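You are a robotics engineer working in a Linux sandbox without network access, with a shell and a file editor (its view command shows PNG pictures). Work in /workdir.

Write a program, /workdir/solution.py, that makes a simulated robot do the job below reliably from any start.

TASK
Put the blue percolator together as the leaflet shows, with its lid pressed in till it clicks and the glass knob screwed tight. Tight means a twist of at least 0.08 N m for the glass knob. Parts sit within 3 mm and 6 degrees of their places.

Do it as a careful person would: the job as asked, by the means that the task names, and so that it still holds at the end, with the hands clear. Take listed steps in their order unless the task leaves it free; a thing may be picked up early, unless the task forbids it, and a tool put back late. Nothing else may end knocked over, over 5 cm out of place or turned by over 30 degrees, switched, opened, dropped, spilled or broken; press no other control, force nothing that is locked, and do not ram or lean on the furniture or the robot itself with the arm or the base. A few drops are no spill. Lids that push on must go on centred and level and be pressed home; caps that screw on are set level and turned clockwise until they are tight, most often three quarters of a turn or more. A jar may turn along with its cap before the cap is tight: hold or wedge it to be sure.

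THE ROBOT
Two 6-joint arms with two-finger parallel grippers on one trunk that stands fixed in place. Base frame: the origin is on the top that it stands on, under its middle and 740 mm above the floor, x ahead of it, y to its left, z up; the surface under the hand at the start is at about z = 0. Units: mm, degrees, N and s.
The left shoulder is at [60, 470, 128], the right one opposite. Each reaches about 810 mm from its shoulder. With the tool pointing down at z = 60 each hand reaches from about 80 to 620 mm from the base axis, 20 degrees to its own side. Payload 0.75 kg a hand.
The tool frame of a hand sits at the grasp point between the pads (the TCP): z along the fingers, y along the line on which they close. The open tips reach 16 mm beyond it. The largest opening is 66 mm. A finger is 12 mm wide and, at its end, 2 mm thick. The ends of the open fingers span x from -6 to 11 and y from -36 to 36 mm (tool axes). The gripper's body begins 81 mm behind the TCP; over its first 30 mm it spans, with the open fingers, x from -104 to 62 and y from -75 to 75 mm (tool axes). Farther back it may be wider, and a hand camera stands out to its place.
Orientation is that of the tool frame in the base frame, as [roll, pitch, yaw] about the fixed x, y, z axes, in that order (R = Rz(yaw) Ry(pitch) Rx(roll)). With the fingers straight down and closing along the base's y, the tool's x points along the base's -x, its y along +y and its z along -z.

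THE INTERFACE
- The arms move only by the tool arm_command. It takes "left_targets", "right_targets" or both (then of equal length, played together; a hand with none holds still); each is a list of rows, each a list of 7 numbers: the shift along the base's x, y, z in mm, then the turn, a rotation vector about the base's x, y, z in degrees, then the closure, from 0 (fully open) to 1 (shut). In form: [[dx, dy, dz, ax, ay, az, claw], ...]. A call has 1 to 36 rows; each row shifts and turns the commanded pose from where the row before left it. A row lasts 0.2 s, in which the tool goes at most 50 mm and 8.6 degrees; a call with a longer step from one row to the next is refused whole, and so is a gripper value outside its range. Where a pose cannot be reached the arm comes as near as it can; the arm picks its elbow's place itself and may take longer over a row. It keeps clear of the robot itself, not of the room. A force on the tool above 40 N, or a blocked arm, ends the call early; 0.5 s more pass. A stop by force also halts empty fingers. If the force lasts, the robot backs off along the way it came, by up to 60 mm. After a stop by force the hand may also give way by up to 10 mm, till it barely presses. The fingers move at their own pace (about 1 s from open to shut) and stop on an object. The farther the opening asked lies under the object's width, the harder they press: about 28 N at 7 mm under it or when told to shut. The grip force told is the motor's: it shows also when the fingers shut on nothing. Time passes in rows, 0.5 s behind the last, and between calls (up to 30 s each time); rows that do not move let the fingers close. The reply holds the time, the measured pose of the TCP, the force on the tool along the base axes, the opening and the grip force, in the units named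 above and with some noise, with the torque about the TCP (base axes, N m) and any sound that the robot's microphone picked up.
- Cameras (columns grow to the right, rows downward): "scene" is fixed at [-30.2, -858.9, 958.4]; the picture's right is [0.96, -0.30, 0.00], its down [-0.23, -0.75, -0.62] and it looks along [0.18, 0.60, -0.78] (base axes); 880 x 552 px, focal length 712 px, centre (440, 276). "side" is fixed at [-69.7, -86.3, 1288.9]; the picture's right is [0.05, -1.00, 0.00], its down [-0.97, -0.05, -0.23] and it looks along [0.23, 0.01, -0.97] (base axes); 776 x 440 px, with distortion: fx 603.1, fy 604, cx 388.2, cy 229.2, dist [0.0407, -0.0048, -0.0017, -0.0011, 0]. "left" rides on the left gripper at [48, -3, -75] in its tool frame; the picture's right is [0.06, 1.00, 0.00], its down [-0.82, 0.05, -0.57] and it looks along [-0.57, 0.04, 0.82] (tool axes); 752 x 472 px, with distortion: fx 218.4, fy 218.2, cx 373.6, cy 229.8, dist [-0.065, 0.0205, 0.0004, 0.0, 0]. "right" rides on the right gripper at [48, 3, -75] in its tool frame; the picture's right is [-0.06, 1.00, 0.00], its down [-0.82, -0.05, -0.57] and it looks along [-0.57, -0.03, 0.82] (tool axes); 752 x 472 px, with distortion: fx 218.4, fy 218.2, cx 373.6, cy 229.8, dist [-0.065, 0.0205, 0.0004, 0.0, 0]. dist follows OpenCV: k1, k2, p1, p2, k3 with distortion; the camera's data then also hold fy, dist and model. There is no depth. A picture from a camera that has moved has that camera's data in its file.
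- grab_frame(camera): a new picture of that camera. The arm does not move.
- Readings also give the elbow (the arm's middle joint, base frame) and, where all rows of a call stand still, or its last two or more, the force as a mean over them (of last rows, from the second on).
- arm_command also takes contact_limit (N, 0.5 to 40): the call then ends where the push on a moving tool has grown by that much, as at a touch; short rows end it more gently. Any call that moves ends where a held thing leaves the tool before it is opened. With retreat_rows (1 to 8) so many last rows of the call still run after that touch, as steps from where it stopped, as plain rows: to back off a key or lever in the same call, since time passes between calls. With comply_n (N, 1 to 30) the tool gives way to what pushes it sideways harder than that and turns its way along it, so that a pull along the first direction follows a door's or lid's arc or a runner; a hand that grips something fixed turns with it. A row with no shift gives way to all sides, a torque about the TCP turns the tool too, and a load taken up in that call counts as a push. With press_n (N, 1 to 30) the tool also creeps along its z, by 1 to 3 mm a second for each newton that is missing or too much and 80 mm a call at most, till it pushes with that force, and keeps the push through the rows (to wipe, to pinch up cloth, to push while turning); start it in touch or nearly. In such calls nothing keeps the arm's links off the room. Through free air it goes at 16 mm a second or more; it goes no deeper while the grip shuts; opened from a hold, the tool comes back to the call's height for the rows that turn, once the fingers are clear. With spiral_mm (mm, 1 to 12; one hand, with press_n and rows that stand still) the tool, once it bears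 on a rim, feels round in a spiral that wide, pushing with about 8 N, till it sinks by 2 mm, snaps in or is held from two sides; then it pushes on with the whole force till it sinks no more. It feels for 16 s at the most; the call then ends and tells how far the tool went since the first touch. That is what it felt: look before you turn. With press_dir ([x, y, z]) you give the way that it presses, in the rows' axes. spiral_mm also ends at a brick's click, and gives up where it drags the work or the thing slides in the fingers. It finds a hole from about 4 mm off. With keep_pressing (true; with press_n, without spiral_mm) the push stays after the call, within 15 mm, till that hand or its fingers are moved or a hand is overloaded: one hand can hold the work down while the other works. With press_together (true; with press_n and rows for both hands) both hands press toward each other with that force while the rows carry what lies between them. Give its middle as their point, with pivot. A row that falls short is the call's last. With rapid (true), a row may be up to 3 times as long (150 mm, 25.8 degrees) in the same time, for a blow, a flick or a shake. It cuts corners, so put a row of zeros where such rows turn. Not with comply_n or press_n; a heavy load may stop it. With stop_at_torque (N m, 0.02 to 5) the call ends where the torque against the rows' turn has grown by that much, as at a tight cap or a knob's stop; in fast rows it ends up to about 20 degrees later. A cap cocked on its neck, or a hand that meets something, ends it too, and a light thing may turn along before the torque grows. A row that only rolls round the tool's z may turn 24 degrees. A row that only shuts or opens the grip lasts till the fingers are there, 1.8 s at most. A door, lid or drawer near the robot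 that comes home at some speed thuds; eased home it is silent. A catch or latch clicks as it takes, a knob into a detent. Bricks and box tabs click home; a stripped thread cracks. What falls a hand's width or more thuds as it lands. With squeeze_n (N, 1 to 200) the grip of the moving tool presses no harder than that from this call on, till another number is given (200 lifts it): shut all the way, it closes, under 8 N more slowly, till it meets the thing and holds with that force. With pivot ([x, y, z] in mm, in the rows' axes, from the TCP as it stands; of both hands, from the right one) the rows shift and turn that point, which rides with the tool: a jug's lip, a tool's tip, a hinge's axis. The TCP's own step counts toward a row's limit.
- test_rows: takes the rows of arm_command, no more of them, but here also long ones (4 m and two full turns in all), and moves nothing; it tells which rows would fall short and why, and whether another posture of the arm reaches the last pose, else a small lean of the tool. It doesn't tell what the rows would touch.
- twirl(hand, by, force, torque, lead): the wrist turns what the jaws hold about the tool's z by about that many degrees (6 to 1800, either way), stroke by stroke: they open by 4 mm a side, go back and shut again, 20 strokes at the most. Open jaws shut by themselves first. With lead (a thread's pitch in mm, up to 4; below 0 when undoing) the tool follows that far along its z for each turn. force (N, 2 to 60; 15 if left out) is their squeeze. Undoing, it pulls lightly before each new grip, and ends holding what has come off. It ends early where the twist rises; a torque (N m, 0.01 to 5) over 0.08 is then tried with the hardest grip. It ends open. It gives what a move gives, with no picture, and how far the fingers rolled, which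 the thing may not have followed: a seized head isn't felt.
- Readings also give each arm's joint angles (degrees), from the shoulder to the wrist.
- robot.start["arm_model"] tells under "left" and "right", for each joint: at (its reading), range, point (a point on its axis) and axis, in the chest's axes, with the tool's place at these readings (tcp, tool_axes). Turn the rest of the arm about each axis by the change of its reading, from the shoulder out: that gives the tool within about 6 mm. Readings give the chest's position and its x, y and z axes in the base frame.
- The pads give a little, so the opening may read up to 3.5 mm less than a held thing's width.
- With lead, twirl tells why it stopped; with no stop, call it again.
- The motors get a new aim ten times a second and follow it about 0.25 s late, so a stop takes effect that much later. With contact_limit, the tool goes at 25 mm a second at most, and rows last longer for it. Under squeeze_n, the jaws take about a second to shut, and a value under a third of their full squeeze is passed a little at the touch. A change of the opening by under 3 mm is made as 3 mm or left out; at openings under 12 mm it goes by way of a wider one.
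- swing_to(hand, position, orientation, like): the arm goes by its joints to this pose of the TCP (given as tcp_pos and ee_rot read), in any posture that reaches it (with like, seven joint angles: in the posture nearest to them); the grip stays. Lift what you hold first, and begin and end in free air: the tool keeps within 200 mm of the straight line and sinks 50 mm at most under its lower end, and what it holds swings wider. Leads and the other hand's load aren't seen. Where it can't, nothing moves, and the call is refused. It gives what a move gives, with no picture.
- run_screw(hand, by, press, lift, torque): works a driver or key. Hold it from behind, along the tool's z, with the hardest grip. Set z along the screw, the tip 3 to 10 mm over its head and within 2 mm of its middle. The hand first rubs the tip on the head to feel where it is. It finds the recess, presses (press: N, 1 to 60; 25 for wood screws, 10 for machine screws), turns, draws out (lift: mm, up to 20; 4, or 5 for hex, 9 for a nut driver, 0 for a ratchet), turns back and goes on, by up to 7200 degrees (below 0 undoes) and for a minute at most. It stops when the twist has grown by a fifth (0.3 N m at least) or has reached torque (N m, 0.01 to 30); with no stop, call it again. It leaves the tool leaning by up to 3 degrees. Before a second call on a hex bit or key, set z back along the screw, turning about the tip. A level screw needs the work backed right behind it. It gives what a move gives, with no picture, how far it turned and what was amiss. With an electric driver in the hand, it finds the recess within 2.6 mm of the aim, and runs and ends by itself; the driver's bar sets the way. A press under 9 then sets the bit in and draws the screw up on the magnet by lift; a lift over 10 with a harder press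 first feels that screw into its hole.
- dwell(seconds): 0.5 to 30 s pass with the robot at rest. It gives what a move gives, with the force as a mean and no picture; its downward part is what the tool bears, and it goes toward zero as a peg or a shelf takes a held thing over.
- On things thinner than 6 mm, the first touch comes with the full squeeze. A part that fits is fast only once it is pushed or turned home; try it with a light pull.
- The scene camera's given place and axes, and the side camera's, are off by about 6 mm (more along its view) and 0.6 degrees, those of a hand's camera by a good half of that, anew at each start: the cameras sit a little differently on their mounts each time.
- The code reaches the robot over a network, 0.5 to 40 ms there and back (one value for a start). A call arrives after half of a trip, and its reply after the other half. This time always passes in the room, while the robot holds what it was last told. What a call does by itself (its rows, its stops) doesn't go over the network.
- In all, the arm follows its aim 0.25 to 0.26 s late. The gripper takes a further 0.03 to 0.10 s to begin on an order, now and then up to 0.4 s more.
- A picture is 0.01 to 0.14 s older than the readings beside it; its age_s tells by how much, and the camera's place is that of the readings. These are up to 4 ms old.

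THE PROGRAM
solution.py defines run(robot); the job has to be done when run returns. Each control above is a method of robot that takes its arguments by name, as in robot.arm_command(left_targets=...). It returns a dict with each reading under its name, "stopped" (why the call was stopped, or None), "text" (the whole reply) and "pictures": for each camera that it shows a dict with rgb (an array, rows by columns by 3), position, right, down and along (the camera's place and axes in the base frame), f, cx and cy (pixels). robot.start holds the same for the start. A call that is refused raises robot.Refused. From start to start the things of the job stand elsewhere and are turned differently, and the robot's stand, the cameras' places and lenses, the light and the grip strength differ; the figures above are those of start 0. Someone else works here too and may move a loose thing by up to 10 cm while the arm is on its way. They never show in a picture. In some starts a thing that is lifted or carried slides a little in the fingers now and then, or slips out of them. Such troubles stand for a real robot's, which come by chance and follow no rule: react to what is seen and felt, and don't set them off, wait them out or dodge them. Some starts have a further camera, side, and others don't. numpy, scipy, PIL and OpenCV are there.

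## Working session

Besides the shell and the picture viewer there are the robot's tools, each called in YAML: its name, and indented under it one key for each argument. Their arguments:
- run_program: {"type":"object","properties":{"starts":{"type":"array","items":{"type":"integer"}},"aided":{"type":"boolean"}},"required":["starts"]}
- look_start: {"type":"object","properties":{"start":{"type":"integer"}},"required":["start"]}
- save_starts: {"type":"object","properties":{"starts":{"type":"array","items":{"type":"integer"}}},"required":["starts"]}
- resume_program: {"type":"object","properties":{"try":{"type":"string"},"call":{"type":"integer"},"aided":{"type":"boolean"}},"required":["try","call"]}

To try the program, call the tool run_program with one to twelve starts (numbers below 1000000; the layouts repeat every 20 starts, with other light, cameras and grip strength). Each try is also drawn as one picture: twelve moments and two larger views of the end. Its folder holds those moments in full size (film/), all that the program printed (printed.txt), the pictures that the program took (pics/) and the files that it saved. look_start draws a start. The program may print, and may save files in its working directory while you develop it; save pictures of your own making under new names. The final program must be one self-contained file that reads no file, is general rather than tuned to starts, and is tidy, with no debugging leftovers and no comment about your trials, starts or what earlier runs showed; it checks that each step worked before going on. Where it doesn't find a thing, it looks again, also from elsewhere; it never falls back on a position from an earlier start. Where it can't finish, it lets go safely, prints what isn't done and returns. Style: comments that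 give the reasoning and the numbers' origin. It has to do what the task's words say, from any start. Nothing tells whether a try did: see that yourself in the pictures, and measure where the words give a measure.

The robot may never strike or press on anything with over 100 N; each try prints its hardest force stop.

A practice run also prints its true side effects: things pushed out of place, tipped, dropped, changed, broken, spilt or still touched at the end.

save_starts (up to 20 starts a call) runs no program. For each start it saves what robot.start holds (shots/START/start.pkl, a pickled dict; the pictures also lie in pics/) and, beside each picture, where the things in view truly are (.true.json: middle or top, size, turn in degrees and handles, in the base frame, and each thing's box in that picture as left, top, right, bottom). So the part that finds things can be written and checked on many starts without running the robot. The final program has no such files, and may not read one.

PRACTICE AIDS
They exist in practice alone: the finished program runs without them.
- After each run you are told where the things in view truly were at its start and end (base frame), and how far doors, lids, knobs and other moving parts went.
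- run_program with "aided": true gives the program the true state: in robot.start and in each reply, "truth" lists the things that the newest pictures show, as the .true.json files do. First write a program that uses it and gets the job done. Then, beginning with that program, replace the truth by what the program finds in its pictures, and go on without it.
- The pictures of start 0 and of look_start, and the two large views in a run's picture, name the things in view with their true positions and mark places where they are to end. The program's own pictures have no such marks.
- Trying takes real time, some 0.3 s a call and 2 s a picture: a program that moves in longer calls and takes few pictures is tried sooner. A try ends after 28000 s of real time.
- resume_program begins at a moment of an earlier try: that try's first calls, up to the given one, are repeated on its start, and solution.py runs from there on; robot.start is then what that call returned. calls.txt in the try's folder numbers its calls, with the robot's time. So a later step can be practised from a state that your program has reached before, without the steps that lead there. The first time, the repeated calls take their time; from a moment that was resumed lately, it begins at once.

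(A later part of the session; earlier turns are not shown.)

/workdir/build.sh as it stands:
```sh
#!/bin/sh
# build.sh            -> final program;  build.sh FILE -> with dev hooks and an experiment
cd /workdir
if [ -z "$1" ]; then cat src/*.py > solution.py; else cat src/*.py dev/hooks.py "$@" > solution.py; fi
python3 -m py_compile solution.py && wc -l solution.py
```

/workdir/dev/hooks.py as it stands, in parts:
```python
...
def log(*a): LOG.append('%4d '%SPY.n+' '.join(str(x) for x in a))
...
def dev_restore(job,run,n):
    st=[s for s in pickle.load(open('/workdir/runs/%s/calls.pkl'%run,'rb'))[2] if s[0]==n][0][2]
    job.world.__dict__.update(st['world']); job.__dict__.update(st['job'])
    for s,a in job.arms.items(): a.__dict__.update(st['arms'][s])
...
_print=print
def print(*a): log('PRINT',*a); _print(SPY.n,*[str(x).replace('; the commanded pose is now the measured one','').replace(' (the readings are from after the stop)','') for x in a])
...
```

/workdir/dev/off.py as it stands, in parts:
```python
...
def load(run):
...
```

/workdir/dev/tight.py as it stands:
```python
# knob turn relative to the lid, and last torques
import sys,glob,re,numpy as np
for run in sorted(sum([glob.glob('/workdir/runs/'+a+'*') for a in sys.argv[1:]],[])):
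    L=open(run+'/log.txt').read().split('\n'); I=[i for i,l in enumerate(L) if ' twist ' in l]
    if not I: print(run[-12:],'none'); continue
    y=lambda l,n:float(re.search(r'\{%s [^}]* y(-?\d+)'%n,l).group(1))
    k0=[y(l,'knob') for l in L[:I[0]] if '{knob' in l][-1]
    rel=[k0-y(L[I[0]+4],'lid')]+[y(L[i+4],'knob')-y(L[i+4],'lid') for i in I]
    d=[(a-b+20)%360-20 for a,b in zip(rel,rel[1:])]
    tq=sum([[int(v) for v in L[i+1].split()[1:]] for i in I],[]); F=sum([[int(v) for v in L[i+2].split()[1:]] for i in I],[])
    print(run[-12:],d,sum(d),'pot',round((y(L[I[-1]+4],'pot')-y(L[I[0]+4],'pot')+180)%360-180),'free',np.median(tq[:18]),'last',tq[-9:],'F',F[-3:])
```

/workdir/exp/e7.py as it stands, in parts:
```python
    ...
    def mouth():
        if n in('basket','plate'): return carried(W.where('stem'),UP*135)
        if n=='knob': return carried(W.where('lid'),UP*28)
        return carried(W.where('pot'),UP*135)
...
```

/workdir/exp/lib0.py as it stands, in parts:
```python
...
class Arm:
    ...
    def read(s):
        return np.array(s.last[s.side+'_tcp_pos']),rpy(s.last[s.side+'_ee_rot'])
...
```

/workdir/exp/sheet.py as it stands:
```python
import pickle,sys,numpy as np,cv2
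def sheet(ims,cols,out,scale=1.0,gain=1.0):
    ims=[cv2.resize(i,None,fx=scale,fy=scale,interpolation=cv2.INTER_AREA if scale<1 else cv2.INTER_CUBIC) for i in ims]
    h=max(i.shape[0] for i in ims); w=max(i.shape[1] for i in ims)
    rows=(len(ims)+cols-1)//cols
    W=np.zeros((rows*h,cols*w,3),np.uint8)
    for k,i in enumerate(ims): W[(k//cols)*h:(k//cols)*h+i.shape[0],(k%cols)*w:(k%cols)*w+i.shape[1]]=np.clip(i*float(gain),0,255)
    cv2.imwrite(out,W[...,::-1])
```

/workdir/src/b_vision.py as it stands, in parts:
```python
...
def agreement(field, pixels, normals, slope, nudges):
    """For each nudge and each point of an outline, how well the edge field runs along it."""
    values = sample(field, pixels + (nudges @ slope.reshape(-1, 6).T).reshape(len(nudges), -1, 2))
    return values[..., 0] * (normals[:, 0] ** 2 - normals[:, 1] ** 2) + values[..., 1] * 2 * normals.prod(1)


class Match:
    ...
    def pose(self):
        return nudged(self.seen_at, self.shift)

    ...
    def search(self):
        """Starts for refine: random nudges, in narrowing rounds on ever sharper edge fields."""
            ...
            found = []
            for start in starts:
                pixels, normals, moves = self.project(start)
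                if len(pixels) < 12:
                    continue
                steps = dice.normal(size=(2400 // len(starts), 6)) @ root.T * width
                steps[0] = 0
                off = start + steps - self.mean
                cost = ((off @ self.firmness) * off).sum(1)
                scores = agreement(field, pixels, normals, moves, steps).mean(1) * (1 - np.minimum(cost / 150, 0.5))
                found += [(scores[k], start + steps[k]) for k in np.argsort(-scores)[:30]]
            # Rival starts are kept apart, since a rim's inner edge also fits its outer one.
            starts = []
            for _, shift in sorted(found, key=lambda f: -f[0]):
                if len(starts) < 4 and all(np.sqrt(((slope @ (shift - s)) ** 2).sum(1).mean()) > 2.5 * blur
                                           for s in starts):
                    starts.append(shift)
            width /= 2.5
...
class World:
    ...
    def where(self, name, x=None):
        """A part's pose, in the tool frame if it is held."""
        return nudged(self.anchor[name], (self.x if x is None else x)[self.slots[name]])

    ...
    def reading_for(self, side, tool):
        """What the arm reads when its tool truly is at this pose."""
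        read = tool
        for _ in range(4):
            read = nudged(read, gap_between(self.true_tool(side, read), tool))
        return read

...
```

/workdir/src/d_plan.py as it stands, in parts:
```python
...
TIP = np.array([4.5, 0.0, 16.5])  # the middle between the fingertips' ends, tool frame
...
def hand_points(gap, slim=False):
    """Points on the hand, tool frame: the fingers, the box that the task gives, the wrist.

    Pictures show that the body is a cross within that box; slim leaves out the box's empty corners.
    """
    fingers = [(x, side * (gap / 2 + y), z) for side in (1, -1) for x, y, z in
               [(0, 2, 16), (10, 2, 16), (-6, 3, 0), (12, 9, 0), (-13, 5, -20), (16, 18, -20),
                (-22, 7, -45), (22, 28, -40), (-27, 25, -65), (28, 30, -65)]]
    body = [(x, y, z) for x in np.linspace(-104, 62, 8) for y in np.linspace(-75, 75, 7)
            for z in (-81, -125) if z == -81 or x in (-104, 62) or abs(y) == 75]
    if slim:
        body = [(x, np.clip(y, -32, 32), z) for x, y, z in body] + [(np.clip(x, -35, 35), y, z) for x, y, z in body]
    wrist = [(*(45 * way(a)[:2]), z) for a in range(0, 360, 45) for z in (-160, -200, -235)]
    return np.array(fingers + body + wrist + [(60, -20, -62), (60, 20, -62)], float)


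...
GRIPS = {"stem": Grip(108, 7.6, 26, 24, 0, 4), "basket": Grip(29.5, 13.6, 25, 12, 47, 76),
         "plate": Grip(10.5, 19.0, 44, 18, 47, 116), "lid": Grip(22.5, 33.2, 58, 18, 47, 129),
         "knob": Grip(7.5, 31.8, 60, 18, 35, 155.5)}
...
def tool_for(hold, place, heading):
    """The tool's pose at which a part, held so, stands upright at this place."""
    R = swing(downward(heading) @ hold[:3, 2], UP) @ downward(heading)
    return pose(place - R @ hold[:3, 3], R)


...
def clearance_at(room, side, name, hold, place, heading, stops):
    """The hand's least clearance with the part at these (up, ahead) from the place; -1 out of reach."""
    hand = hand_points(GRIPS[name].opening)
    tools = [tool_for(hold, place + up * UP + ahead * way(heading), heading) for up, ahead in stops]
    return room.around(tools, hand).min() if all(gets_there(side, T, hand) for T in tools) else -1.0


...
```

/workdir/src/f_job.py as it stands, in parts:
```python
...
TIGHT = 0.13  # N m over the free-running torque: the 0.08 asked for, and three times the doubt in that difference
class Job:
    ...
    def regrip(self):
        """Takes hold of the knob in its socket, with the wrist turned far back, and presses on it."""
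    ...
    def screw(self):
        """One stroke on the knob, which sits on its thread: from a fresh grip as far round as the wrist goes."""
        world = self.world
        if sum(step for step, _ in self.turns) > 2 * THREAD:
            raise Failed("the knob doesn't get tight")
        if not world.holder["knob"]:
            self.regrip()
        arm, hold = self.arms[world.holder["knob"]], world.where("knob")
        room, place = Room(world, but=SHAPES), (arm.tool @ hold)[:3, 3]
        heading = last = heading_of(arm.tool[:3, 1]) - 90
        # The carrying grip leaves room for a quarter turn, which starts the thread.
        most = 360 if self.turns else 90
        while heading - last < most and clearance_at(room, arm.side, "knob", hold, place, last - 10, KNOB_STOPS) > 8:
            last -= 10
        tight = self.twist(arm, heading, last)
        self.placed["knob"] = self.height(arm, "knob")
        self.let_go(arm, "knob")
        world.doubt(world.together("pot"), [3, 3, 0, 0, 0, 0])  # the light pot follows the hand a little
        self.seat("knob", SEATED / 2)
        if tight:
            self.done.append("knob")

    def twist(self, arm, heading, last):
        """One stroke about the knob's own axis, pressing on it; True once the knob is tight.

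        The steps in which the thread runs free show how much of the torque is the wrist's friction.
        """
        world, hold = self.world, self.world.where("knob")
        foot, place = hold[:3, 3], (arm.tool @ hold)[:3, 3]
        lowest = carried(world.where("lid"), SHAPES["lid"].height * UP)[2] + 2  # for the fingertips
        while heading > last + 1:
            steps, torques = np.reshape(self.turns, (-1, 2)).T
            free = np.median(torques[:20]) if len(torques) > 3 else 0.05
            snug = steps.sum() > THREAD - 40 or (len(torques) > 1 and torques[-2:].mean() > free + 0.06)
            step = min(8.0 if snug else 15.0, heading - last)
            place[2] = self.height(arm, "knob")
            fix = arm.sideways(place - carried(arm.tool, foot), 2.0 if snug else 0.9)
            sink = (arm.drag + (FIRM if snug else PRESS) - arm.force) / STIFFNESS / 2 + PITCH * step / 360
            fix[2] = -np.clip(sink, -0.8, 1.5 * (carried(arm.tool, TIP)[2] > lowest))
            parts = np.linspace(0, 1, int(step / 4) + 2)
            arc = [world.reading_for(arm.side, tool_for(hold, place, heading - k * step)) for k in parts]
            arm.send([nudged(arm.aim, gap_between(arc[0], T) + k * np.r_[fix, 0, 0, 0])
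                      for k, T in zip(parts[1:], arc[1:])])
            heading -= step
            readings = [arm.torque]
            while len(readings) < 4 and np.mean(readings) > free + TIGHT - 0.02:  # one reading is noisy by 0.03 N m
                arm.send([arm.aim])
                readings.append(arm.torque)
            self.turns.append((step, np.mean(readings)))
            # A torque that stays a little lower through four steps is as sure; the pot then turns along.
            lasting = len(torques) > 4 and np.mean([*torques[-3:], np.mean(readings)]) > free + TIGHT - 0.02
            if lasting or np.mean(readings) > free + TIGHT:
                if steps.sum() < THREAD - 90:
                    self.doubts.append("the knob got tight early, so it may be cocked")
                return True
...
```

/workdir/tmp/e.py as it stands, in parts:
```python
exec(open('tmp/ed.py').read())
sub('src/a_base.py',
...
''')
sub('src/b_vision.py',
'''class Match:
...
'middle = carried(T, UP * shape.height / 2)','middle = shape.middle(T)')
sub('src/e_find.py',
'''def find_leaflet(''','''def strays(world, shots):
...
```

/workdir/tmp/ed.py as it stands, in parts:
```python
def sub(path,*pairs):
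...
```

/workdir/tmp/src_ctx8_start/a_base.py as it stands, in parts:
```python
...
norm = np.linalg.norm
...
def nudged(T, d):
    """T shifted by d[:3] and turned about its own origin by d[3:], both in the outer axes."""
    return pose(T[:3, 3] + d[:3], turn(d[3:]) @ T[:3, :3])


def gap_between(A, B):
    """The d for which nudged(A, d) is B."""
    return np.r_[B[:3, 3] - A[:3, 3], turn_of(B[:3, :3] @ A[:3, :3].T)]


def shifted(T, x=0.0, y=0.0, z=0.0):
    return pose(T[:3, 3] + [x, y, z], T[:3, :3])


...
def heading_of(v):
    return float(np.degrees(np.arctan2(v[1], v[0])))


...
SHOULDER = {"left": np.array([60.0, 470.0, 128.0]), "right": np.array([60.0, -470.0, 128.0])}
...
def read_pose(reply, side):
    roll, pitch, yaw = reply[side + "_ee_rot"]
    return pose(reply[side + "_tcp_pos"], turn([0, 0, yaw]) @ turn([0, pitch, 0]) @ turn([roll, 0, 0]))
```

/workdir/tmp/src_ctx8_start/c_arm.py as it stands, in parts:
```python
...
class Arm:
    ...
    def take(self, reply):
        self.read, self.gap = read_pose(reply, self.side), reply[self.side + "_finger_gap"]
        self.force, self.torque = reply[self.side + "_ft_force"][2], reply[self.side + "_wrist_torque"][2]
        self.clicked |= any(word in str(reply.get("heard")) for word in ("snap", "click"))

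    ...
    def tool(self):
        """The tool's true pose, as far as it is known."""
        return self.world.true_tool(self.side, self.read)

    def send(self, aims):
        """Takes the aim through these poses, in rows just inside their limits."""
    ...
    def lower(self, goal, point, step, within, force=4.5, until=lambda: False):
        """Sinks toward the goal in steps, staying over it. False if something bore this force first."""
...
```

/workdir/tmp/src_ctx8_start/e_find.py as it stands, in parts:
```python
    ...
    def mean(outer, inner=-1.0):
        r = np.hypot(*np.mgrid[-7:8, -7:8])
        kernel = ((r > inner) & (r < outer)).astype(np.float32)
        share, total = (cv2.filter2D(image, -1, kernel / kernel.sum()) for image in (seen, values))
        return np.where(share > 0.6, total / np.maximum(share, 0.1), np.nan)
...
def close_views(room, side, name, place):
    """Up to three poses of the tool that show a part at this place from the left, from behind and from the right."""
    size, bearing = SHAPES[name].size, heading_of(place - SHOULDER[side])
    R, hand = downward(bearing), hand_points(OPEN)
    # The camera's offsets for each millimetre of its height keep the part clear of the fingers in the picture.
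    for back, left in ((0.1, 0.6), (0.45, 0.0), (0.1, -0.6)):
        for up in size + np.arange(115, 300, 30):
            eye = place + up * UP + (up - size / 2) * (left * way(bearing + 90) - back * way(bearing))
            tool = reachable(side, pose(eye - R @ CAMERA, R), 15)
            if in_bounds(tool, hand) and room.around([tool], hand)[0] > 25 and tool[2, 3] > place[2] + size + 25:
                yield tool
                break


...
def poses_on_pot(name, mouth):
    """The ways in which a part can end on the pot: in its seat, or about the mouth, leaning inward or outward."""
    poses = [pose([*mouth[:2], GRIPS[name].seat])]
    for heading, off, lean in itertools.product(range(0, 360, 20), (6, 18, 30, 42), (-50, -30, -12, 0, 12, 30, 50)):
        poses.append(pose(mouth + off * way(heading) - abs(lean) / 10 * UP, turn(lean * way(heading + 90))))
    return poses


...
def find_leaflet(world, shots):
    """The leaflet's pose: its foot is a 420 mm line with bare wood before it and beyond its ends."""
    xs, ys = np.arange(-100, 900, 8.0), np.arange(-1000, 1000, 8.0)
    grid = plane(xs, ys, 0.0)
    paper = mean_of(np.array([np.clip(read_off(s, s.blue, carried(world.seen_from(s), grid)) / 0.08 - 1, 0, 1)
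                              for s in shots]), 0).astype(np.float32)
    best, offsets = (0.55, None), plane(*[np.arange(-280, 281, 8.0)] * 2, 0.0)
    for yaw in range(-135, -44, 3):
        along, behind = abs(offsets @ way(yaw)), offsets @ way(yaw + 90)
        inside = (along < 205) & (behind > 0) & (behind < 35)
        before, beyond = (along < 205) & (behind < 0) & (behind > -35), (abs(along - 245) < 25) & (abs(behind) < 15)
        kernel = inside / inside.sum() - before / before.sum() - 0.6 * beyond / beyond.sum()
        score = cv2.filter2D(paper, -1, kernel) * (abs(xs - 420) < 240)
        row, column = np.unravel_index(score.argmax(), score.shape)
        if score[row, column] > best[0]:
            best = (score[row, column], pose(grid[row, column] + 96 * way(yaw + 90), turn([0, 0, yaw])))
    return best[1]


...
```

```bash
cd /workdir && python3 - <<'E'
exec(open('tmp/ed.py').read())
sub('src/b_vision.py','''                cost = ((off @ self.firmness) * off).sum(1)
                scores = agreement(field, pixels, normals, moves, steps).mean(1) * (1 - np.minimum(cost / 150, 0.5))''',
'''                discount = np.minimum(((off @ self.firmness) * off).sum(1) / 150, 0.5)
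                scores = agreement(field, pixels, normals, moves, steps).mean(1) * (1 - discount)''')
sub('src/d_plan.py','''        body = [(x, np.clip(y, -32, 32), z) for x, y, z in body] + [(np.clip(x, -35, 35), y, z) for x, y, z in body]''',
'''        body = [p for x, y, z in body for p in ((x, np.clip(y, -32, 32), z), (np.clip(x, -35, 35), y, z))]''')
sub('src/e_find.py','''Up to three poses of the tool that show a part at this place from the left, from behind and from the right.''',
'''Up to three poses of the tool that show a part at this place: from the left, behind and the right.''',
'''    poses = [pose([*mouth[:2], GRIPS[name].seat])]
    for heading, off, lean in itertools.product(range(0, 360, 20), (6, 18, 30, 42), (-50, -30, -12, 0, 12, 30, 50)):''',
'''    poses, leans = [pose([*mouth[:2], GRIPS[name].seat])], (-50, -30, -12, 0, 12, 30, 50)
    for heading, off, lean in itertools.product(range(0, 360, 20), (6, 18, 30, 42), leans):''',
'''        before, beyond = (along < 205) & (behind < 0) & (behind > -35), (abs(along - 245) < 25) & (abs(behind) < 15)''',
'''        before = (along < 205) & (behind < 0) & (behind > -35)
        beyond = (abs(along - 245) < 25) & (abs(behind) < 15)''')
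sub('src/f_job.py','''        most = 360 if self.turns else 90
        while heading - last < most and clearance_at(''','''        end = heading - (360 if self.turns else 90)
        while last > end + 1 and clearance_at(''',
'''            readings = [arm.torque]
            while len(readings) < 4 and np.mean(readings) > free + TIGHT - 0.02:  # one reading is noisy by 0.03 N m
''','''            readings = [arm.torque]  # one reading is noisy by 0.03 N m
            while len(readings) < 4 and np.mean(readings) > free + TIGHT - 0.02:
''')
E
awk 'length>115{print FILENAME":"FNR": "$0}' src/*.py; ./build.sh
```

```text
2000 solution.py
```

run_program:
  starts: [212,213,214,215,216,217,218,219,220,221,222,223]

```text
start 212: the program ran to its end; ended at 512 s after 523 calls; force stops 0; side effects: none; picture: runs/031_start212/film.png
truly, at the start (base frame, mm): percolator pot middle [152.0, -122.0, 68.0], turned 162.0 degrees; pump stem middle [172.0, 37.0, 68.0], turned -93.0 degrees; percolator basket middle [196.0, 120.0, 23.0], turned 157.0 degrees; spreader plate middle [100.0, 246.0, 9.0], turned -42.0 degrees; percolator lid middle [82.0, -295.0, 14.0], turned -105.0 degrees; glass knob middle [336.0, -350.0, 15.0], turned 41.0 degrees; leaflet middle [471.0, -459.0, 133.0], turned -94.0 degrees
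truly, at the end (base frame, mm): percolator pot middle [154.0, -121.0, 68.0], turned 164.0 degrees; pump stem middle [155.0, -121.0, 72.0], turned -91.0 degrees; percolator basket middle [156.0, -121.0, 98.0], turned 164.0 degrees; spreader plate middle [156.0, -121.0, 125.0], turned -22.0 degrees; percolator lid middle [155.0, -121.0, 143.0], turned -95.0 degrees; glass knob middle [155.0, -121.0, 165.0], turned -173.0 degrees; leaflet middle [471.0, -459.0, 133.0], turned -94.0 degrees
The percolator is put together.

start 213: the program ran to its end; ended at 409 s after 406 calls; force stops 0; side effects: none; picture: runs/031_start213/film.png
truly, at the start (base frame, mm): percolator pot middle [57.0, -263.0, 68.0], turned 173.0 degrees; pump stem middle [239.0, -82.0, 68.0], turned -136.0 degrees; percolator basket middle [145.0, -62.0, 23.0], turned 83.0 degrees; spreader plate middle [178.0, 45.0, 9.0], turned 129.0 degrees; percolator lid middle [328.0, -304.0, 14.0], turned -142.0 degrees; glass knob middle [302.0, -593.0, 15.0], turned -49.0 degrees; leaflet middle [509.0, -462.0, 133.0], turned -97.0 degrees
truly, at the end (base frame, mm): percolator pot middle [57.0, -263.0, 68.0], turned 171.0 degrees; pump stem middle [59.0, -263.0, 72.0], turned -109.0 degrees; percolator basket middle [59.0, -262.0, 98.0], turned 106.0 degrees; spreader plate middle [59.0, -262.0, 125.0], turned 137.0 degrees; percolator lid middle [59.0, -264.0, 143.0], turned -85.0 degrees; glass knob middle [59.0, -264.0, 165.0], turned -167.0 degrees; leaflet middle [509.0, -462.0, 133.0], turned -97.0 degrees
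Setback: the basket isn't where it was.
The percolator is put together.

start 214: the program ran to its end; ended at 478 s after 488 calls; force stops 0; side effects: none; picture: runs/031_start214/film.png
truly, at the start (base frame, mm): percolator pot middle [152.0, -171.0, 68.0], turned 29.0 degrees; pump stem middle [373.0, -63.0, 68.0], turned 31.0 degrees; percolator basket middle [324.0, 51.0, 23.0], turned -136.0 degrees; spreader plate middle [374.0, 192.0, 9.0], turned 9.0 degrees; percolator lid middle [262.0, -418.0, 14.0], turned 58.0 degrees; glass knob middle [210.0, -569.0, 15.0], turned 176.0 degrees; leaflet middle [563.0, -414.0, 133.0], turned -84.0 degrees
truly, at the end (base frame, mm): percolator pot middle [148.0, -174.0, 68.0], turned -6.0 degrees; pump stem middle [146.0, -173.0, 72.0], turned 122.0 degrees; percolator basket middle [146.0, -173.0, 98.0], turned -162.0 degrees; spreader plate middle [146.0, -173.0, 125.0], turned -66.0 degrees; percolator lid middle [146.0, -173.0, 143.0], turned 79.0 degrees; glass knob middle [146.0, -173.0, 165.0], turned 36.0 degrees; leaflet middle [563.0, -414.0, 133.0], turned -84.0 degrees
Setback: the plate isn't where it was.
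The percolator is put together.

start 215: the program ran to its end; ended at 478 s after 479 calls; force stops 0; side effects: none; picture: runs/031_start215/film.png
truly, at the start (base frame, mm): percolator pot middle [227.0, -233.0, 68.0], turned -175.0 degrees; pump stem middle [302.0, -35.0, 68.0], turned 130.0 degrees; percolator basket middle [319.0, 390.0, 23.0], turned -130.0 degrees; spreader plate middle [266.0, 64.0, 9.0], turned -168.0 degrees; percolator lid middle [311.0, -442.0, 14.0], turned 171.0 degrees; glass knob middle [177.0, -407.0, 15.0], turned -121.0 degrees; leaflet middle [533.0, -471.0, 133.0], turned -92.0 degrees
truly, at the end (base frame, mm): percolator pot middle [227.0, -232.0, 68.0], turned -177.0 degrees; pump stem middle [229.0, -232.0, 72.0], turned 126.0 degrees; percolator basket middle [229.0, -231.0, 98.0], turned 149.0 degrees; spreader plate middle [229.0, -231.0, 125.0], turned 175.0 degrees; percolator lid middle [228.0, -232.0, 143.0], turned -143.0 degrees; glass knob middle [228.0, -232.0, 165.0], turned 69.0 degrees; leaflet middle [533.0, -471.0, 133.0], turned -92.0 degrees
The percolator is put together.

start 216: the program ran to its end; ended at 610 s after 601 calls; force stops 0; side effects: none; picture: runs/031_start216/film.png
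truly, at the start (base frame, mm): percolator pot middle [293.0, -146.0, 68.0], turned -171.0 degrees; pump stem middle [265.0, 138.0, 68.0], turned -26.0 degrees; percolator basket middle [198.0, 20.0, 23.0], turned 175.0 degrees; spreader plate middle [340.0, 236.0, 9.0], turned 79.0 degrees; percolator lid middle [308.0, -310.0, 14.0], turned -93.0 degrees; glass knob middle [216.0, -429.0, 15.0], turned -46.0 degrees; leaflet middle [574.0, -455.0, 133.0], turned -102.0 degrees
truly, at the end (base frame, mm): percolator pot middle [285.0, -141.0, 68.0], turned 137.0 degrees; pump stem middle [287.0, -142.0, 72.0], turned -133.0 degrees; percolator basket middle [287.0, -142.0, 98.0], turned 104.0 degrees; spreader plate middle [287.0, -142.0, 125.0], turned -25.0 degrees; percolator lid middle [286.0, -142.0, 143.0], turned -110.0 degrees; glass knob middle [286.0, -142.0, 165.0], turned 90.0 degrees; leaflet middle [574.0, -455.0, 133.0], turned -102.0 degrees
The percolator is put together.

start 217: the program ran to its end; ended at 410 s after 409 calls; force stops 0; side effects: none; picture: runs/031_start217/film.png
truly, at the start (base frame, mm): percolator pot middle [241.0, -15.0, 68.0], turned -73.0 degrees; pump stem middle [418.0, 225.0, 68.0], turned -64.0 degrees; percolator basket middle [289.0, 308.0, 23.0], turned 160.0 degrees; spreader plate middle [312.0, 197.0, 9.0], turned -142.0 degrees; percolator lid middle [270.0, -218.0, 14.0], turned -100.0 degrees; glass knob middle [267.0, -498.0, 15.0], turned 139.0 degrees; leaflet middle [604.0, -270.0, 133.0], turned -105.0 degrees
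truly, at the end (base frame, mm): percolator pot middle [239.0, -17.0, 68.0], turned -77.0 degrees; pump stem middle [239.0, -16.0, 72.0], turned -102.0 degrees; percolator basket middle [239.0, -16.0, 98.0], turned 16.0 degrees; spreader plate middle [239.0, -16.0, 125.0], turned 102.0 degrees; percolator lid middle [239.0, -15.0, 143.0], turned -132.0 degrees; glass knob middle [239.0, -15.0, 165.0], turned 1.0 degrees; leaflet middle [604.0, -270.0, 133.0], turned -105.0 degrees
The percolator is put together.

start 218: the program ran to its end; ended at 501 s after 525 calls; force stops 0; side effects: none; picture: runs/031_start218/film.png
truly, at the start (base frame, mm): percolator pot middle [262.0, -173.0, 68.0], turned -160.0 degrees; pump stem middle [46.0, -147.0, 68.0], turned 34.0 degrees; percolator basket middle [319.0, 152.0, 23.0], turned -104.0 degrees; spreader plate middle [288.0, 11.0, 9.0], turned -167.0 degrees; percolator lid middle [221.0, -568.0, 14.0], turned -99.0 degrees; glass knob middle [149.0, -349.0, 15.0], turned 87.0 degrees; leaflet middle [540.0, -425.0, 133.0], turned -80.0 degrees
truly, at the end (base frame, mm): percolator pot middle [260.0, -173.0, 68.0], turned -166.0 degrees; pump stem middle [263.0, -173.0, 72.0], turned -9.0 degrees; percolator basket middle [263.0, -173.0, 98.0], turned -158.0 degrees; spreader plate middle [263.0, -173.0, 125.0], turned 179.0 degrees; percolator lid middle [262.0, -173.0, 143.0], turned -21.0 degrees; glass knob middle [262.0, -173.0, 165.0], turned -139.0 degrees; leaflet middle [540.0, -425.0, 133.0], turned -80.0 degrees
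The percolator is put together.

start 219: the program ran to its end; ended at 565 s after 563 calls; force stops 0; side effects: none; picture: runs/031_start219/film.png
truly, at the start (base frame, mm): percolator pot middle [250.0, -69.0, 68.0], turned 128.0 degrees; pump stem middle [76.0, 284.0, 68.0], turned 67.0 degrees; percolator basket middle [138.0, 118.0, 23.0], turned -91.0 degrees; spreader plate middle [244.0, 175.0, 9.0], turned -101.0 degrees; percolator lid middle [368.0, -348.0, 14.0], turned -40.0 degrees; glass knob middle [78.0, -337.0, 15.0], turned 132.0 degrees; leaflet middle [583.0, -351.0, 133.0], turned -82.0 degrees
truly, at the end (base frame, mm): percolator pot middle [250.0, -70.0, 68.0], turned 127.0 degrees; pump stem middle [251.0, -71.0, 72.0], turned 47.0 degrees; percolator basket middle [251.0, -71.0, 98.0], turned -114.0 degrees; spreader plate middle [252.0, -71.0, 125.0], turned 111.0 degrees; percolator lid middle [251.0, -71.0, 143.0], turned 1.0 degrees; glass knob middle [251.0, -71.0, 165.0], turned -87.0 degrees; leaflet middle [583.0, -351.0, 133.0], turned -82.0 degrees
Setback: the plate isn't where it was.
The percolator is put together.

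start 220: the program ran to its end; ended at 598 s after 591 calls; force stops 0; side effects: none; picture: runs/031_start220/film.png
truly, at the start (base frame, mm): percolator pot middle [270.0, -100.0, 68.0], turned 17.0 degrees; pump stem middle [85.0, -50.0, 68.0], turned 91.0 degrees; percolator basket middle [4.0, 141.0, 23.0], turned -179.0 degrees; spreader plate middle [118.0, 247.0, 9.0], turned -97.0 degrees; percolator lid middle [179.0, -320.0, 14.0], turned 18.0 degrees; glass knob middle [232.0, -505.0, 15.0], turned 30.0 degrees; leaflet middle [453.0, -439.0, 133.0], turned -71.0 degrees
truly, at the end (base frame, mm): percolator pot middle [267.0, -105.0, 68.0], turned -27.0 degrees; percolator basket middle [266.0, -104.0, 98.0], turned 78.0 degrees; spreader plate middle [266.0, -104.0, 125.0], turned -164.0 degrees; percolator lid middle [265.0, -104.0, 143.0], turned -23.0 degrees; glass knob middle [265.0, -104.0, 165.0], turned -153.0 degrees; leaflet middle [453.0, -439.0, 133.0], turned -71.0 degrees
Setback: the right arm stopped: stopped in row 3 (right hand): the held thing left the tool; the commanded pose is now the measured one.
The percolator is put together.

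start 221: the program ran to its end; ended at 471 s after 471 calls; force stops 0; side effects: none; picture: runs/031_start221/film.png
truly, at the start (base frame, mm): percolator pot middle [218.0, 18.0, 68.0], turned -13.0 degrees; pump stem middle [310.0, 141.0, 68.0], turned 179.0 degrees; percolator basket middle [-4.0, 146.0, 23.0], turned 174.0 degrees; spreader plate middle [431.0, 187.0, 9.0], turned 47.0 degrees; percolator lid middle [47.0, -140.0, 14.0], turned -171.0 degrees; glass knob middle [191.0, -487.0, 15.0], turned 156.0 degrees; leaflet middle [398.0, -383.0, 133.0], turned -91.0 degrees
truly, at the end (base frame, mm): percolator pot middle [223.0, 10.0, 68.0], turned -20.0 degrees; pump stem middle [222.0, 10.0, 72.0], turned 151.0 degrees; percolator basket middle [222.0, 10.0, 98.0], turned -162.0 degrees; spreader plate middle [222.0, 10.0, 125.0], turned -23.0 degrees; percolator lid middle [221.0, 11.0, 143.0], turned 52.0 degrees; glass knob middle [221.0, 11.0, 165.0], turned 17.0 degrees; leaflet middle [398.0, -383.0, 133.0], turned -91.0 degrees
The percolator is put together.

start 222: the program ran to its end; ended at 520 s after 512 calls; force stops 0; side effects: none; picture: runs/031_start222/film.png
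truly, at the start (base frame, mm): percolator pot middle [243.0, 73.0, 68.0], turned -130.0 degrees; pump stem middle [323.0, 421.0, 68.0], turned -153.0 degrees; percolator basket middle [135.0, 313.0, 23.0], turned -32.0 degrees; spreader plate middle [335.0, 255.0, 9.0], turned -148.0 degrees; percolator lid middle [218.0, -280.0, 14.0], turned -125.0 degrees; glass knob middle [321.0, -417.0, 15.0], turned 124.0 degrees
truly, at the end (base frame, mm): percolator pot middle [238.0, 77.0, 68.0], turned -173.0 degrees; pump stem middle [240.0, 76.0, 72.0], turned 110.0 degrees; percolator basket middle [240.0, 76.0, 98.0], turned -75.0 degrees; spreader plate middle [240.0, 76.0, 125.0], turned 142.0 degrees; percolator lid middle [240.0, 77.0, 143.0], turned 91.0 degrees; glass knob middle [240.0, 77.0, 165.0], turned 164.0 degrees; leaflet middle [490.0, -453.0, 133.0], turned -93.0 degrees
The percolator is put together.

start 223: the program ran to its end; ended at 476 s after 467 calls; force stops 0; side effects: none; picture: runs/031_start223/film.png
truly, at the start (base frame, mm): percolator pot middle [257.0, 195.0, 68.0], turned 82.0 degrees; pump stem middle [147.0, -22.0, 68.0], turned -53.0 degrees; percolator basket middle [33.0, 180.0, 23.0], turned 169.0 degrees; spreader plate middle [-84.0, 251.0, 9.0], turned -83.0 degrees; percolator lid middle [217.0, -137.0, 14.0], turned 98.0 degrees; glass knob middle [86.0, -115.0, 15.0], turned 124.0 degrees; leaflet middle [469.0, -252.0, 133.0], turned -80.0 degrees
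truly, at the end (base frame, mm): percolator pot middle [258.0, 194.0, 68.0], turned 77.0 degrees; pump stem middle [257.0, 193.0, 72.0], turned -36.0 degrees; percolator basket middle [258.0, 194.0, 98.0], turned -162.0 degrees; spreader plate middle [257.0, 194.0, 125.0], turned -25.0 degrees; percolator lid middle [257.0, 192.0, 143.0], turned 112.0 degrees; glass knob middle [257.0, 192.0, 165.0], turned -49.0 degrees; leaflet middle [469.0, -252.0, 133.0], turned -80.0 degrees
The percolator is put together.
```

```bash
cd /workdir && cp solution.py tmp/final_v1.py; grep -l dev_restore exp/*; tail -40 runs/031_start216/calls.txt | cut -c1-220 | head -12; ls runs/031_start216; cat dev/c.py; grep -n "screw" runs/030_start206/log.txt
```

```text
562 561.3 s arm_command
563 562.5 s arm_command
564 563.6 s arm_command
565 564.5 s arm_command
566 565.3 s arm_command
567 567.6 s arm_command
568 568.8 s arm_command
569 569.5 s arm_command
570 570.8 s arm_command
571 578.6 s arm_command
572 580.3 s arm_command
573 581.1 s arm_command
calls.txt
film
film.png
pics
printed.txt
solution.py
# print calls a..b of a run: rows' sum, reading change, force
import sys,glob,pickle,numpy as np
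np.set_printoptions(precision=1,suppress=True,linewidth=220)
run=sorted(glob.glob('/workdir/runs/'+sys.argv[1]+'*'))[-1]; C=pickle.load(open(run+'/calls.pkl','rb'))[0]; a,b=int(sys.argv[2]),int(sys.argv[3])
for n,name,kw,r in C:
    if a<=n<=b and name=='arm_command':
        s='left' if 'left_targets' in kw else 'right'; R=np.array(kw[s+'_targets'])
        print(n,s[0],len(R),R[:,:6].sum(0),'->',np.array(r[s+'_tcp_pos']),np.array(r[s+'_ee_rot']),'q',np.array(r[s+'_joint angles'])[[0,1,3,4,5,6]],'F',np.array(r[s+'_ft_force']),'g',r[s+'_finger_gap'],r['stopped'] or '')
138: 480 screw
144: 490 screw
156: 554 screw
```

View /workdir/runs/031_start216/film.png

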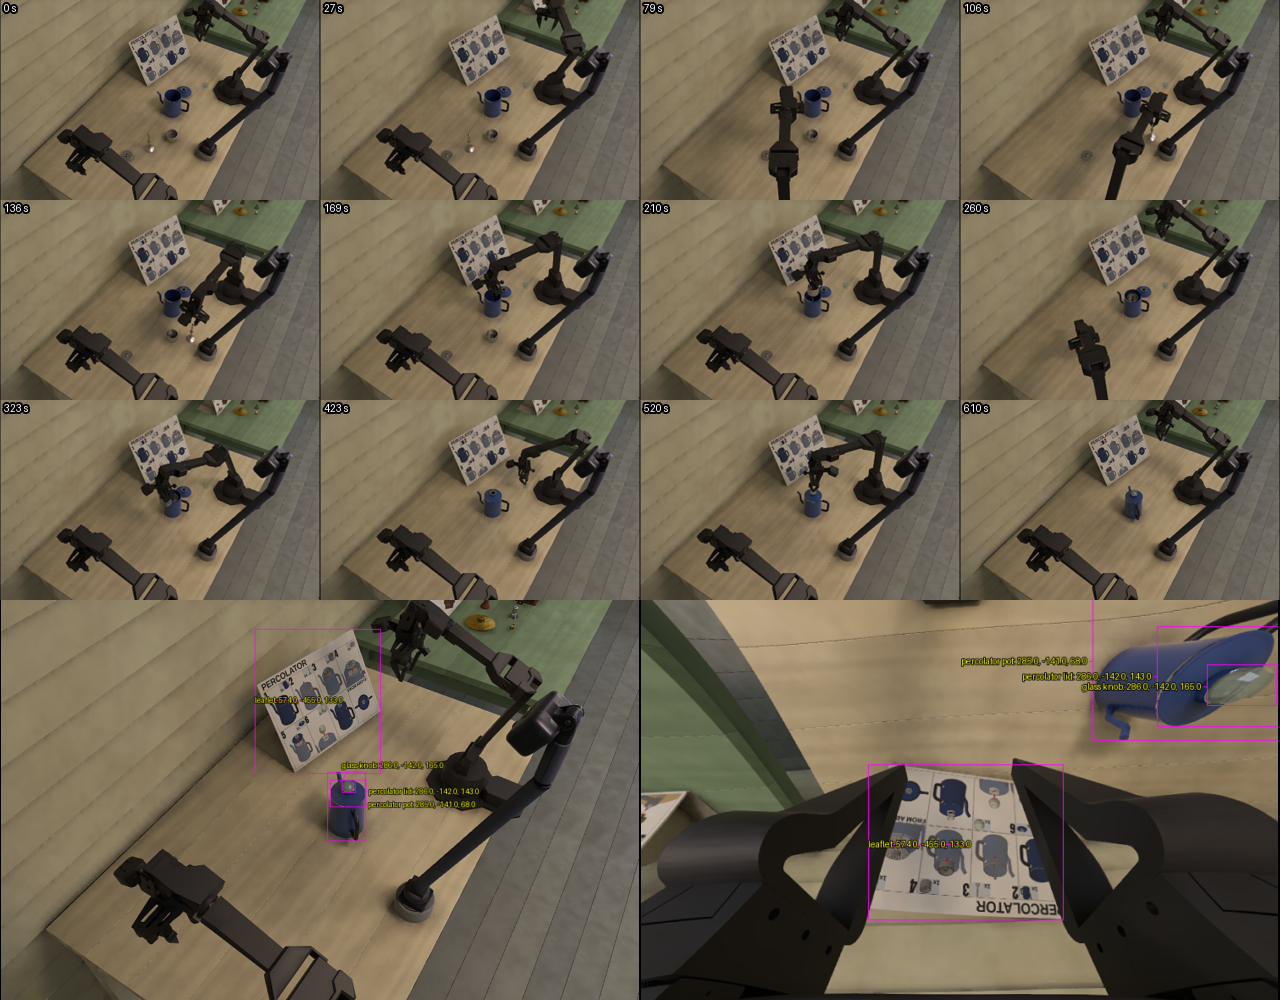

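```bash
cd /workdir && cat > exp/e15.py <<'E'

# torque against angle at the thread's end, with stop_at_torque
def which(robot):
    import glob
    S=robot.r.start
    for d in sorted(glob.glob('/workdir/runs/0[23]*/calls.pkl'))[::-1]:
        C,_,ST=pickle.load(open(d,'rb'))
        for n,name,st in ST:
            if name=='screw':
                r=[c for c in C if c[0]==n][0][3]
                if 'right_tcp_pos' in r and all(norm(np.array(r[s+'_tcp_pos'])-S[s+'_tcp_pos'])<.8 for s in SHOULDER): return d.split('/')[-2],n
def state(arm,tag):
    r=SPY.grab_frame(camera=arm.side); T=SPY.truth
    _print(tag,'rel %.1f pot %.1f tilt %s xy %s tq %.2f F %.1f gap %.1f'%((T['knob']['yaw']-T['lid']['yaw'])%360,T['lid']['yaw'],T['lid']['tilt'],T['lid']['centre'][:2],arm.torque,arm.force-arm.drag,arm.gap))
def stroke(job,arm,angle,torque,rate=2):
    world=job.world; hold=world.where('knob'); place=(arm.tool@hold)[:3,3]; heading=heading_of(arm.tool[:3,1])-90
    parts=np.linspace(0,1,int(angle/rate)+1)
    arc=[world.reading_for(arm.side,tool_for(hold,place,heading-k*angle)) for k in parts]
    aims=[nudged(arm.aim,gap_between(arc[0],T)) for T in arc]
    rows=[[*map(float,gap_between(a,b)),1.0] for a,b in zip(aims,aims[1:])]
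    r=SPY.arm_command(**{arm.side+'_targets':rows},**({'stop_at_torque':torque} if torque else {})); arm.take(r); arm.aim=arm.read if r['stopped'] else aims[-1]
    _print('stroke',angle,torque,'turned %.1f'%((heading-heading_of(arm.tool[:3,1])+90+180)%360-180),r['stopped'])
    return r
def _run(robot):
    run,n=which(robot); job=Job(robot); dev_restore(job,run,n); job.regrip()
    arm=job.arms[job.world.holder['knob']]; h=heading_of(arm.tool[:3,1])-90
    job.twist(arm,h,h-225); state(arm,'free')
    arm.lower(shifted(arm.tool,z=-10),TIP,1,2.0,force=11); state(arm,'pressed')
    for tq in (.06,.06,.1,.1,.15,.2):
        stroke(job,arm,60,tq); state(arm,'after')
        for i in range(2): arm.send([arm.aim]*3); _print('   rest %.2f F %.1f'%(arm.torque,arm.force-arm.drag))
E
./build.sh exp/e15.py
```

```text
2136 solution.py
```

resume_program:
  try: "030_start206"
  call: 490
  aided: true

```text
start 206: the program ran to its end; ended at 580 s after 78 calls; force stops 0; side effects: perc knob is still touched; picture: runs/032_start206/film.png
truly, at the start (base frame, mm): percolator pot middle [281.0, -113.0, 68.0], turned -101.0 degrees; pump stem middle [144.0, 78.0, 68.0], turned 38.0 degrees; percolator basket middle [325.0, 86.0, 23.0], turned -67.0 degrees; spreader plate middle [88.0, 252.0, 9.0], turned -134.0 degrees; percolator lid middle [284.0, -434.0, 14.0], turned 124.0 degrees; glass knob middle [261.0, -276.0, 15.0], turned 177.0 degrees; leaflet middle [505.0, -477.0, 133.0], turned -105.0 degrees
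truly, at the end (base frame, mm): percolator pot middle [299.0, -111.0, 73.0], turned -167.0 degrees; pump stem middle [301.0, -111.0, 77.0], turned -51.0 degrees; percolator basket middle [303.0, -113.0, 104.0], turned 159.0 degrees; spreader plate middle [306.0, -115.0, 130.0], turned 144.0 degrees; percolator lid middle [307.0, -116.0, 148.0], turned 104.0 degrees; glass knob middle [309.0, -118.0, 170.0], turned 52.0 degrees; leaflet middle [505.0, -477.0, 133.0], turned -105.0 degrees
free rel 351.0 pot 170.0 tilt 0 xy [283.0, -109.0] tq 0.01 F 8.9 gap 31.3
pressed rel 351.0 pot 170.0 tilt 0 xy [283.0, -109.0] tq 0.00 F 11.1 gap 31.5
stroke 60 0.06 turned 29.4 stopped in row 16 (right hand): the torque grew by the amount asked; the commanded pose is now the measured one
after rel 322.0 pot 170.0 tilt 0 xy [283.0, -108.0] tq -0.08 F 0.5 gap 31.6
   rest -0.08 F -2.6
   rest -0.05 F -3.4
stroke 60 0.06 turned 2.7 stopped in row 3 (right hand): the torque grew by the amount asked; the commanded pose is now the measured one
after rel 321.0 pot 168.0 tilt 0 xy [282.0, -108.0] tq -0.11 F -2.7 gap 31.6
   rest -0.04 F -3.0
   rest -0.06 F -2.4
stroke 60 0.1 turned 10.3 stopped in row 7 (right hand): the torque grew by the amount asked; the commanded pose is now the measured one
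after rel 317.0 pot 162.0 tilt 0 xy [282.0, -106.0] tq -0.11 F -1.8 gap 31.6
   rest -0.06 F -1.8
   rest -0.08 F -2.3
stroke 60 0.1 turned 24.4 stopped in row 15 (right hand): the torque grew by the amount asked; the commanded pose is now the measured one
after rel 315.0 pot 140.0 tilt 0 xy [283.0, -104.0] tq -0.15 F -1.3 gap 31.6
   rest -0.14 F -2.4
   rest -0.12 F -2.7
stroke 60 0.15 turned 36.6 None
after rel 308.0 pot 111.0 tilt 1 xy [285.0, -105.0] tq 0.06 F 1.2 gap 31.6
   rest 0.06 F 1.4
   rest 0.03 F 0.2
stroke 60 0.2 turned 6.4 None
after rel 307.0 pot 105.0 tilt 7 xy [306.0, -116.0] tq 0.08 F 6.3 gap 31.6
   rest 0.07 F 6.9
   rest 0.05 F 5.6
calls 78 t 579.5 real 264
```

```bash
cd /workdir && cat > dev/tq.py <<'E'
# torque about the tool's own z through the twist calls
exec(open('/workdir/dev/off.py').read()); import re
for run in sorted(sum([glob.glob('/workdir/runs/'+a+'*') for a in sys.argv[1:]],[])):
    L=open(run+'/log.txt').read().split('\n'); C={c[0]:c for c in pickle.load(open(run+'/calls.pkl','rb'))[0]}
    I=[i for i,l in enumerate(L) if ' twist ' in l]; print(run[-12:],[re.search(r'\{pot [^}]* y(-?\d+)',L[i+4]).group(1) for i in I])
    for i in I[1:]:
        n=int(L[i][:4]); k=len(L[i+1].split())-1; R=[]
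        for m in range(n-k+1,n+1):
            _,_,kw,r=C[m]; s='left' if 'left_targets' in kw else 'right'; T=read_pose(r,s); t=np.array(r[s+'_wrist_torque']); F=np.array(r[s+'_ft_force'])
            R.append((-np.array(kw[s+'_targets'])[:,5].sum(),100*t[2],-100*t@T[:3,2],(F@T[:3,:3])[1],F[2]))
        for name,row in zip(('step','Tz','T6','Fy','Fz'),np.array(R).T):
            if name in os.environ.get('ROWS','step Tz T6 Fy'): print('%5s'%name,''.join('%3.0f'%v for v in row))
E
python3 dev/tq.py 030_start206 030_start200 030_start207 027_start82 025_start64 030_start204
```

```text
/025_start64 ['15', '-29', '-33']
 step  15 15 15 15 15 15 15 15 15 15 15 15 15 15 15 15  8  8  8  8  8  8  8  8  6
   Tz   4  3  1  2  3 -2  6  4  4  2 -1  3  3  4 -2  0  1  5  8 10 10  3  9 11  9
   T6   5  4  2  3  3 -2  4  4  3  2 -1  3  3  4 -2  0  1  5  8 10 10  3  9 11  9
   Fy  -3  2  5  1  5  7  6  4  2 -0 -0 -2  1  2  9  7  8 10  9  7  5  1  1 -1 -2
 step   8 -0 -0  8 -0 -0 -0
   Tz  15 15 12 29 23 15 15
   T6  16 16 13 30 23 15 15
   Fy   1  1  1  2  4  3  4
/027_start82 ['-130', '-167', '-173']
 step  15 15 15 15 15 15 15 15 15 15 15 15 15 15 15 15  8  8  8  8  8  8  8 -0 -0 -0  8  6 -0
   Tz   1  4  5  2 -1  4 -2  0  2  4  1  5  3  1  1  0  1  3  8  2  2  8 17 13 11 11  5 15 11
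   T6   3  3  7 -0 -1  4 -0  1  4  4  2  5  3  2  2 -0  1  3  7  1  2  7 15 13 11 11  4 16 12
   Fy  -1  7  1 10 11 10  4  4  1  0 -0 -1  2  5  9  8  7  7 10 10 11  7  7  7  9  9  6  4  3
 step   8 -0 -0 -0
   Tz  31 18 13 15
   T6  32 20 16 17
   Fy  -3 -5 -4 -4
030_start200 ['17', '11']
 step  15 15 15 15 15 15 15 15 15 15 15 15 15 15 15 15  8  8  8  8 -0 -0 -0  8 -0 -0 -0
   Tz   7  1  5  1  1  3  5  3  7  5  8  9  4  3  1  5  7 14 14 20 17 17 14 34 21 17 15
   T6   6  1  5 -0  0  3  4  2  7  4  8  9  4  3  1  5  6 14 14 20 17 17 14 34 20 16 14
   Fy   2  2  5  5 10  9  7  5  3 -2 -3 -0  0  8  9 13 13  9 11  9  9  9  8  8  7  7  7
030_start204 ['16', '11']
 step  15 15 15 15 15 15 15 15 15 15 15 15 15 15 15 15  8  8  8  8 -0 -0 -0  8 -0 -0 -0
   Tz   5  4  4  4  4  3 -1  3  7  2  7  7  6  5  5  3  7 12 14 19 15 19 14 35 25 20 16
   T6   5  5  5  5  4  2  1  4  7  4  8  7  5  5  6  2  7 11 14 19 15 19 14 35 25 20 16
   Fy   3  3  4  7  4  6  3  1  2 -1 -2 -2  1 -3  1 -2  0  2  2 -1  0 -0  0  1 -1 -1 -1
030_start206 ['-103', '-140', '-146']
 step  15 15 15 15 15 15 15 15 15 15 15 15 15 15 15 15  8  8  8  8  8  8  8  8 -0 -0 -0  6 -0
   Tz   2  2  4  3  2  4  3  4  3  5 10  5  4  7  3  1  7  8 13 -4  1  8 13 19 17 13 12 17 10
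   T6   3  2  4  3  3  3  4  3  4  5  9  5  3  6  3  1  7  8 13 -5  0  8 13 19 17 13 12 17 10
   Fy  -4  5  6  5  7  7  5  4 -0 -1 -5 -5 -2 -2  3  7  4  1 -0  7  9  9 10  6  6  6  7  5  4
 step   8 -0 -0 -0
   Tz  27 18 12 15
   T6  28 19 13 16
   Fy  -2 -2 -2 -2
030_start207 ['174', '162']
 step  15 15 15 15 15 15 15 15 15 15 15 15 15 15 15 15  8  8  8  8  8  8 -0 -0 -0  8  8 -0 -0 -0
   Tz   1  5  2  4  3  1  3  4  5  4  3  4  3  7  7  3 -1  6  4 10 13 20 15  9 10 11 24 20 20 15
   T6   2  6  3  4  5  1  3  4  4  4  3  4  3  7  7  3 -1  6  4 10 13 20 15  9 10 10 24 20 20 15
   Fy   2  3  1  7  6 11  8  6  3 -0 -2 -5 -3 -2 -1  5  2  6  6  3  4  4  5  4  4  5 -1 -1 -1 -0
```

```bash
cd /workdir && python3 - <<'E'
exec(open('tmp/ed.py').read())
sub('src/f_job.py',
'''        world, hold = self.world, self.world.where("knob")
        foot, place''','''        world, hold, first = self.world, self.world.where("knob"), heading
        foot, place''',
'''            step = min(8.0 if snug''','''            if snug and first - heading > 35:
                break  # a long stroke strains the pot sideways, and it then turns along more easily
            step = min(8.0 if snug''',
'''            while len(readings) < 4 and np.mean(readings) > free + TIGHT - 0.02:''',
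'''            while len(readings) < 4 and -0.02 < np.mean(readings) - free - TIGHT < 0.06:''')
E
./build.sh exp/none.py
```

```text
2108 solution.py
```

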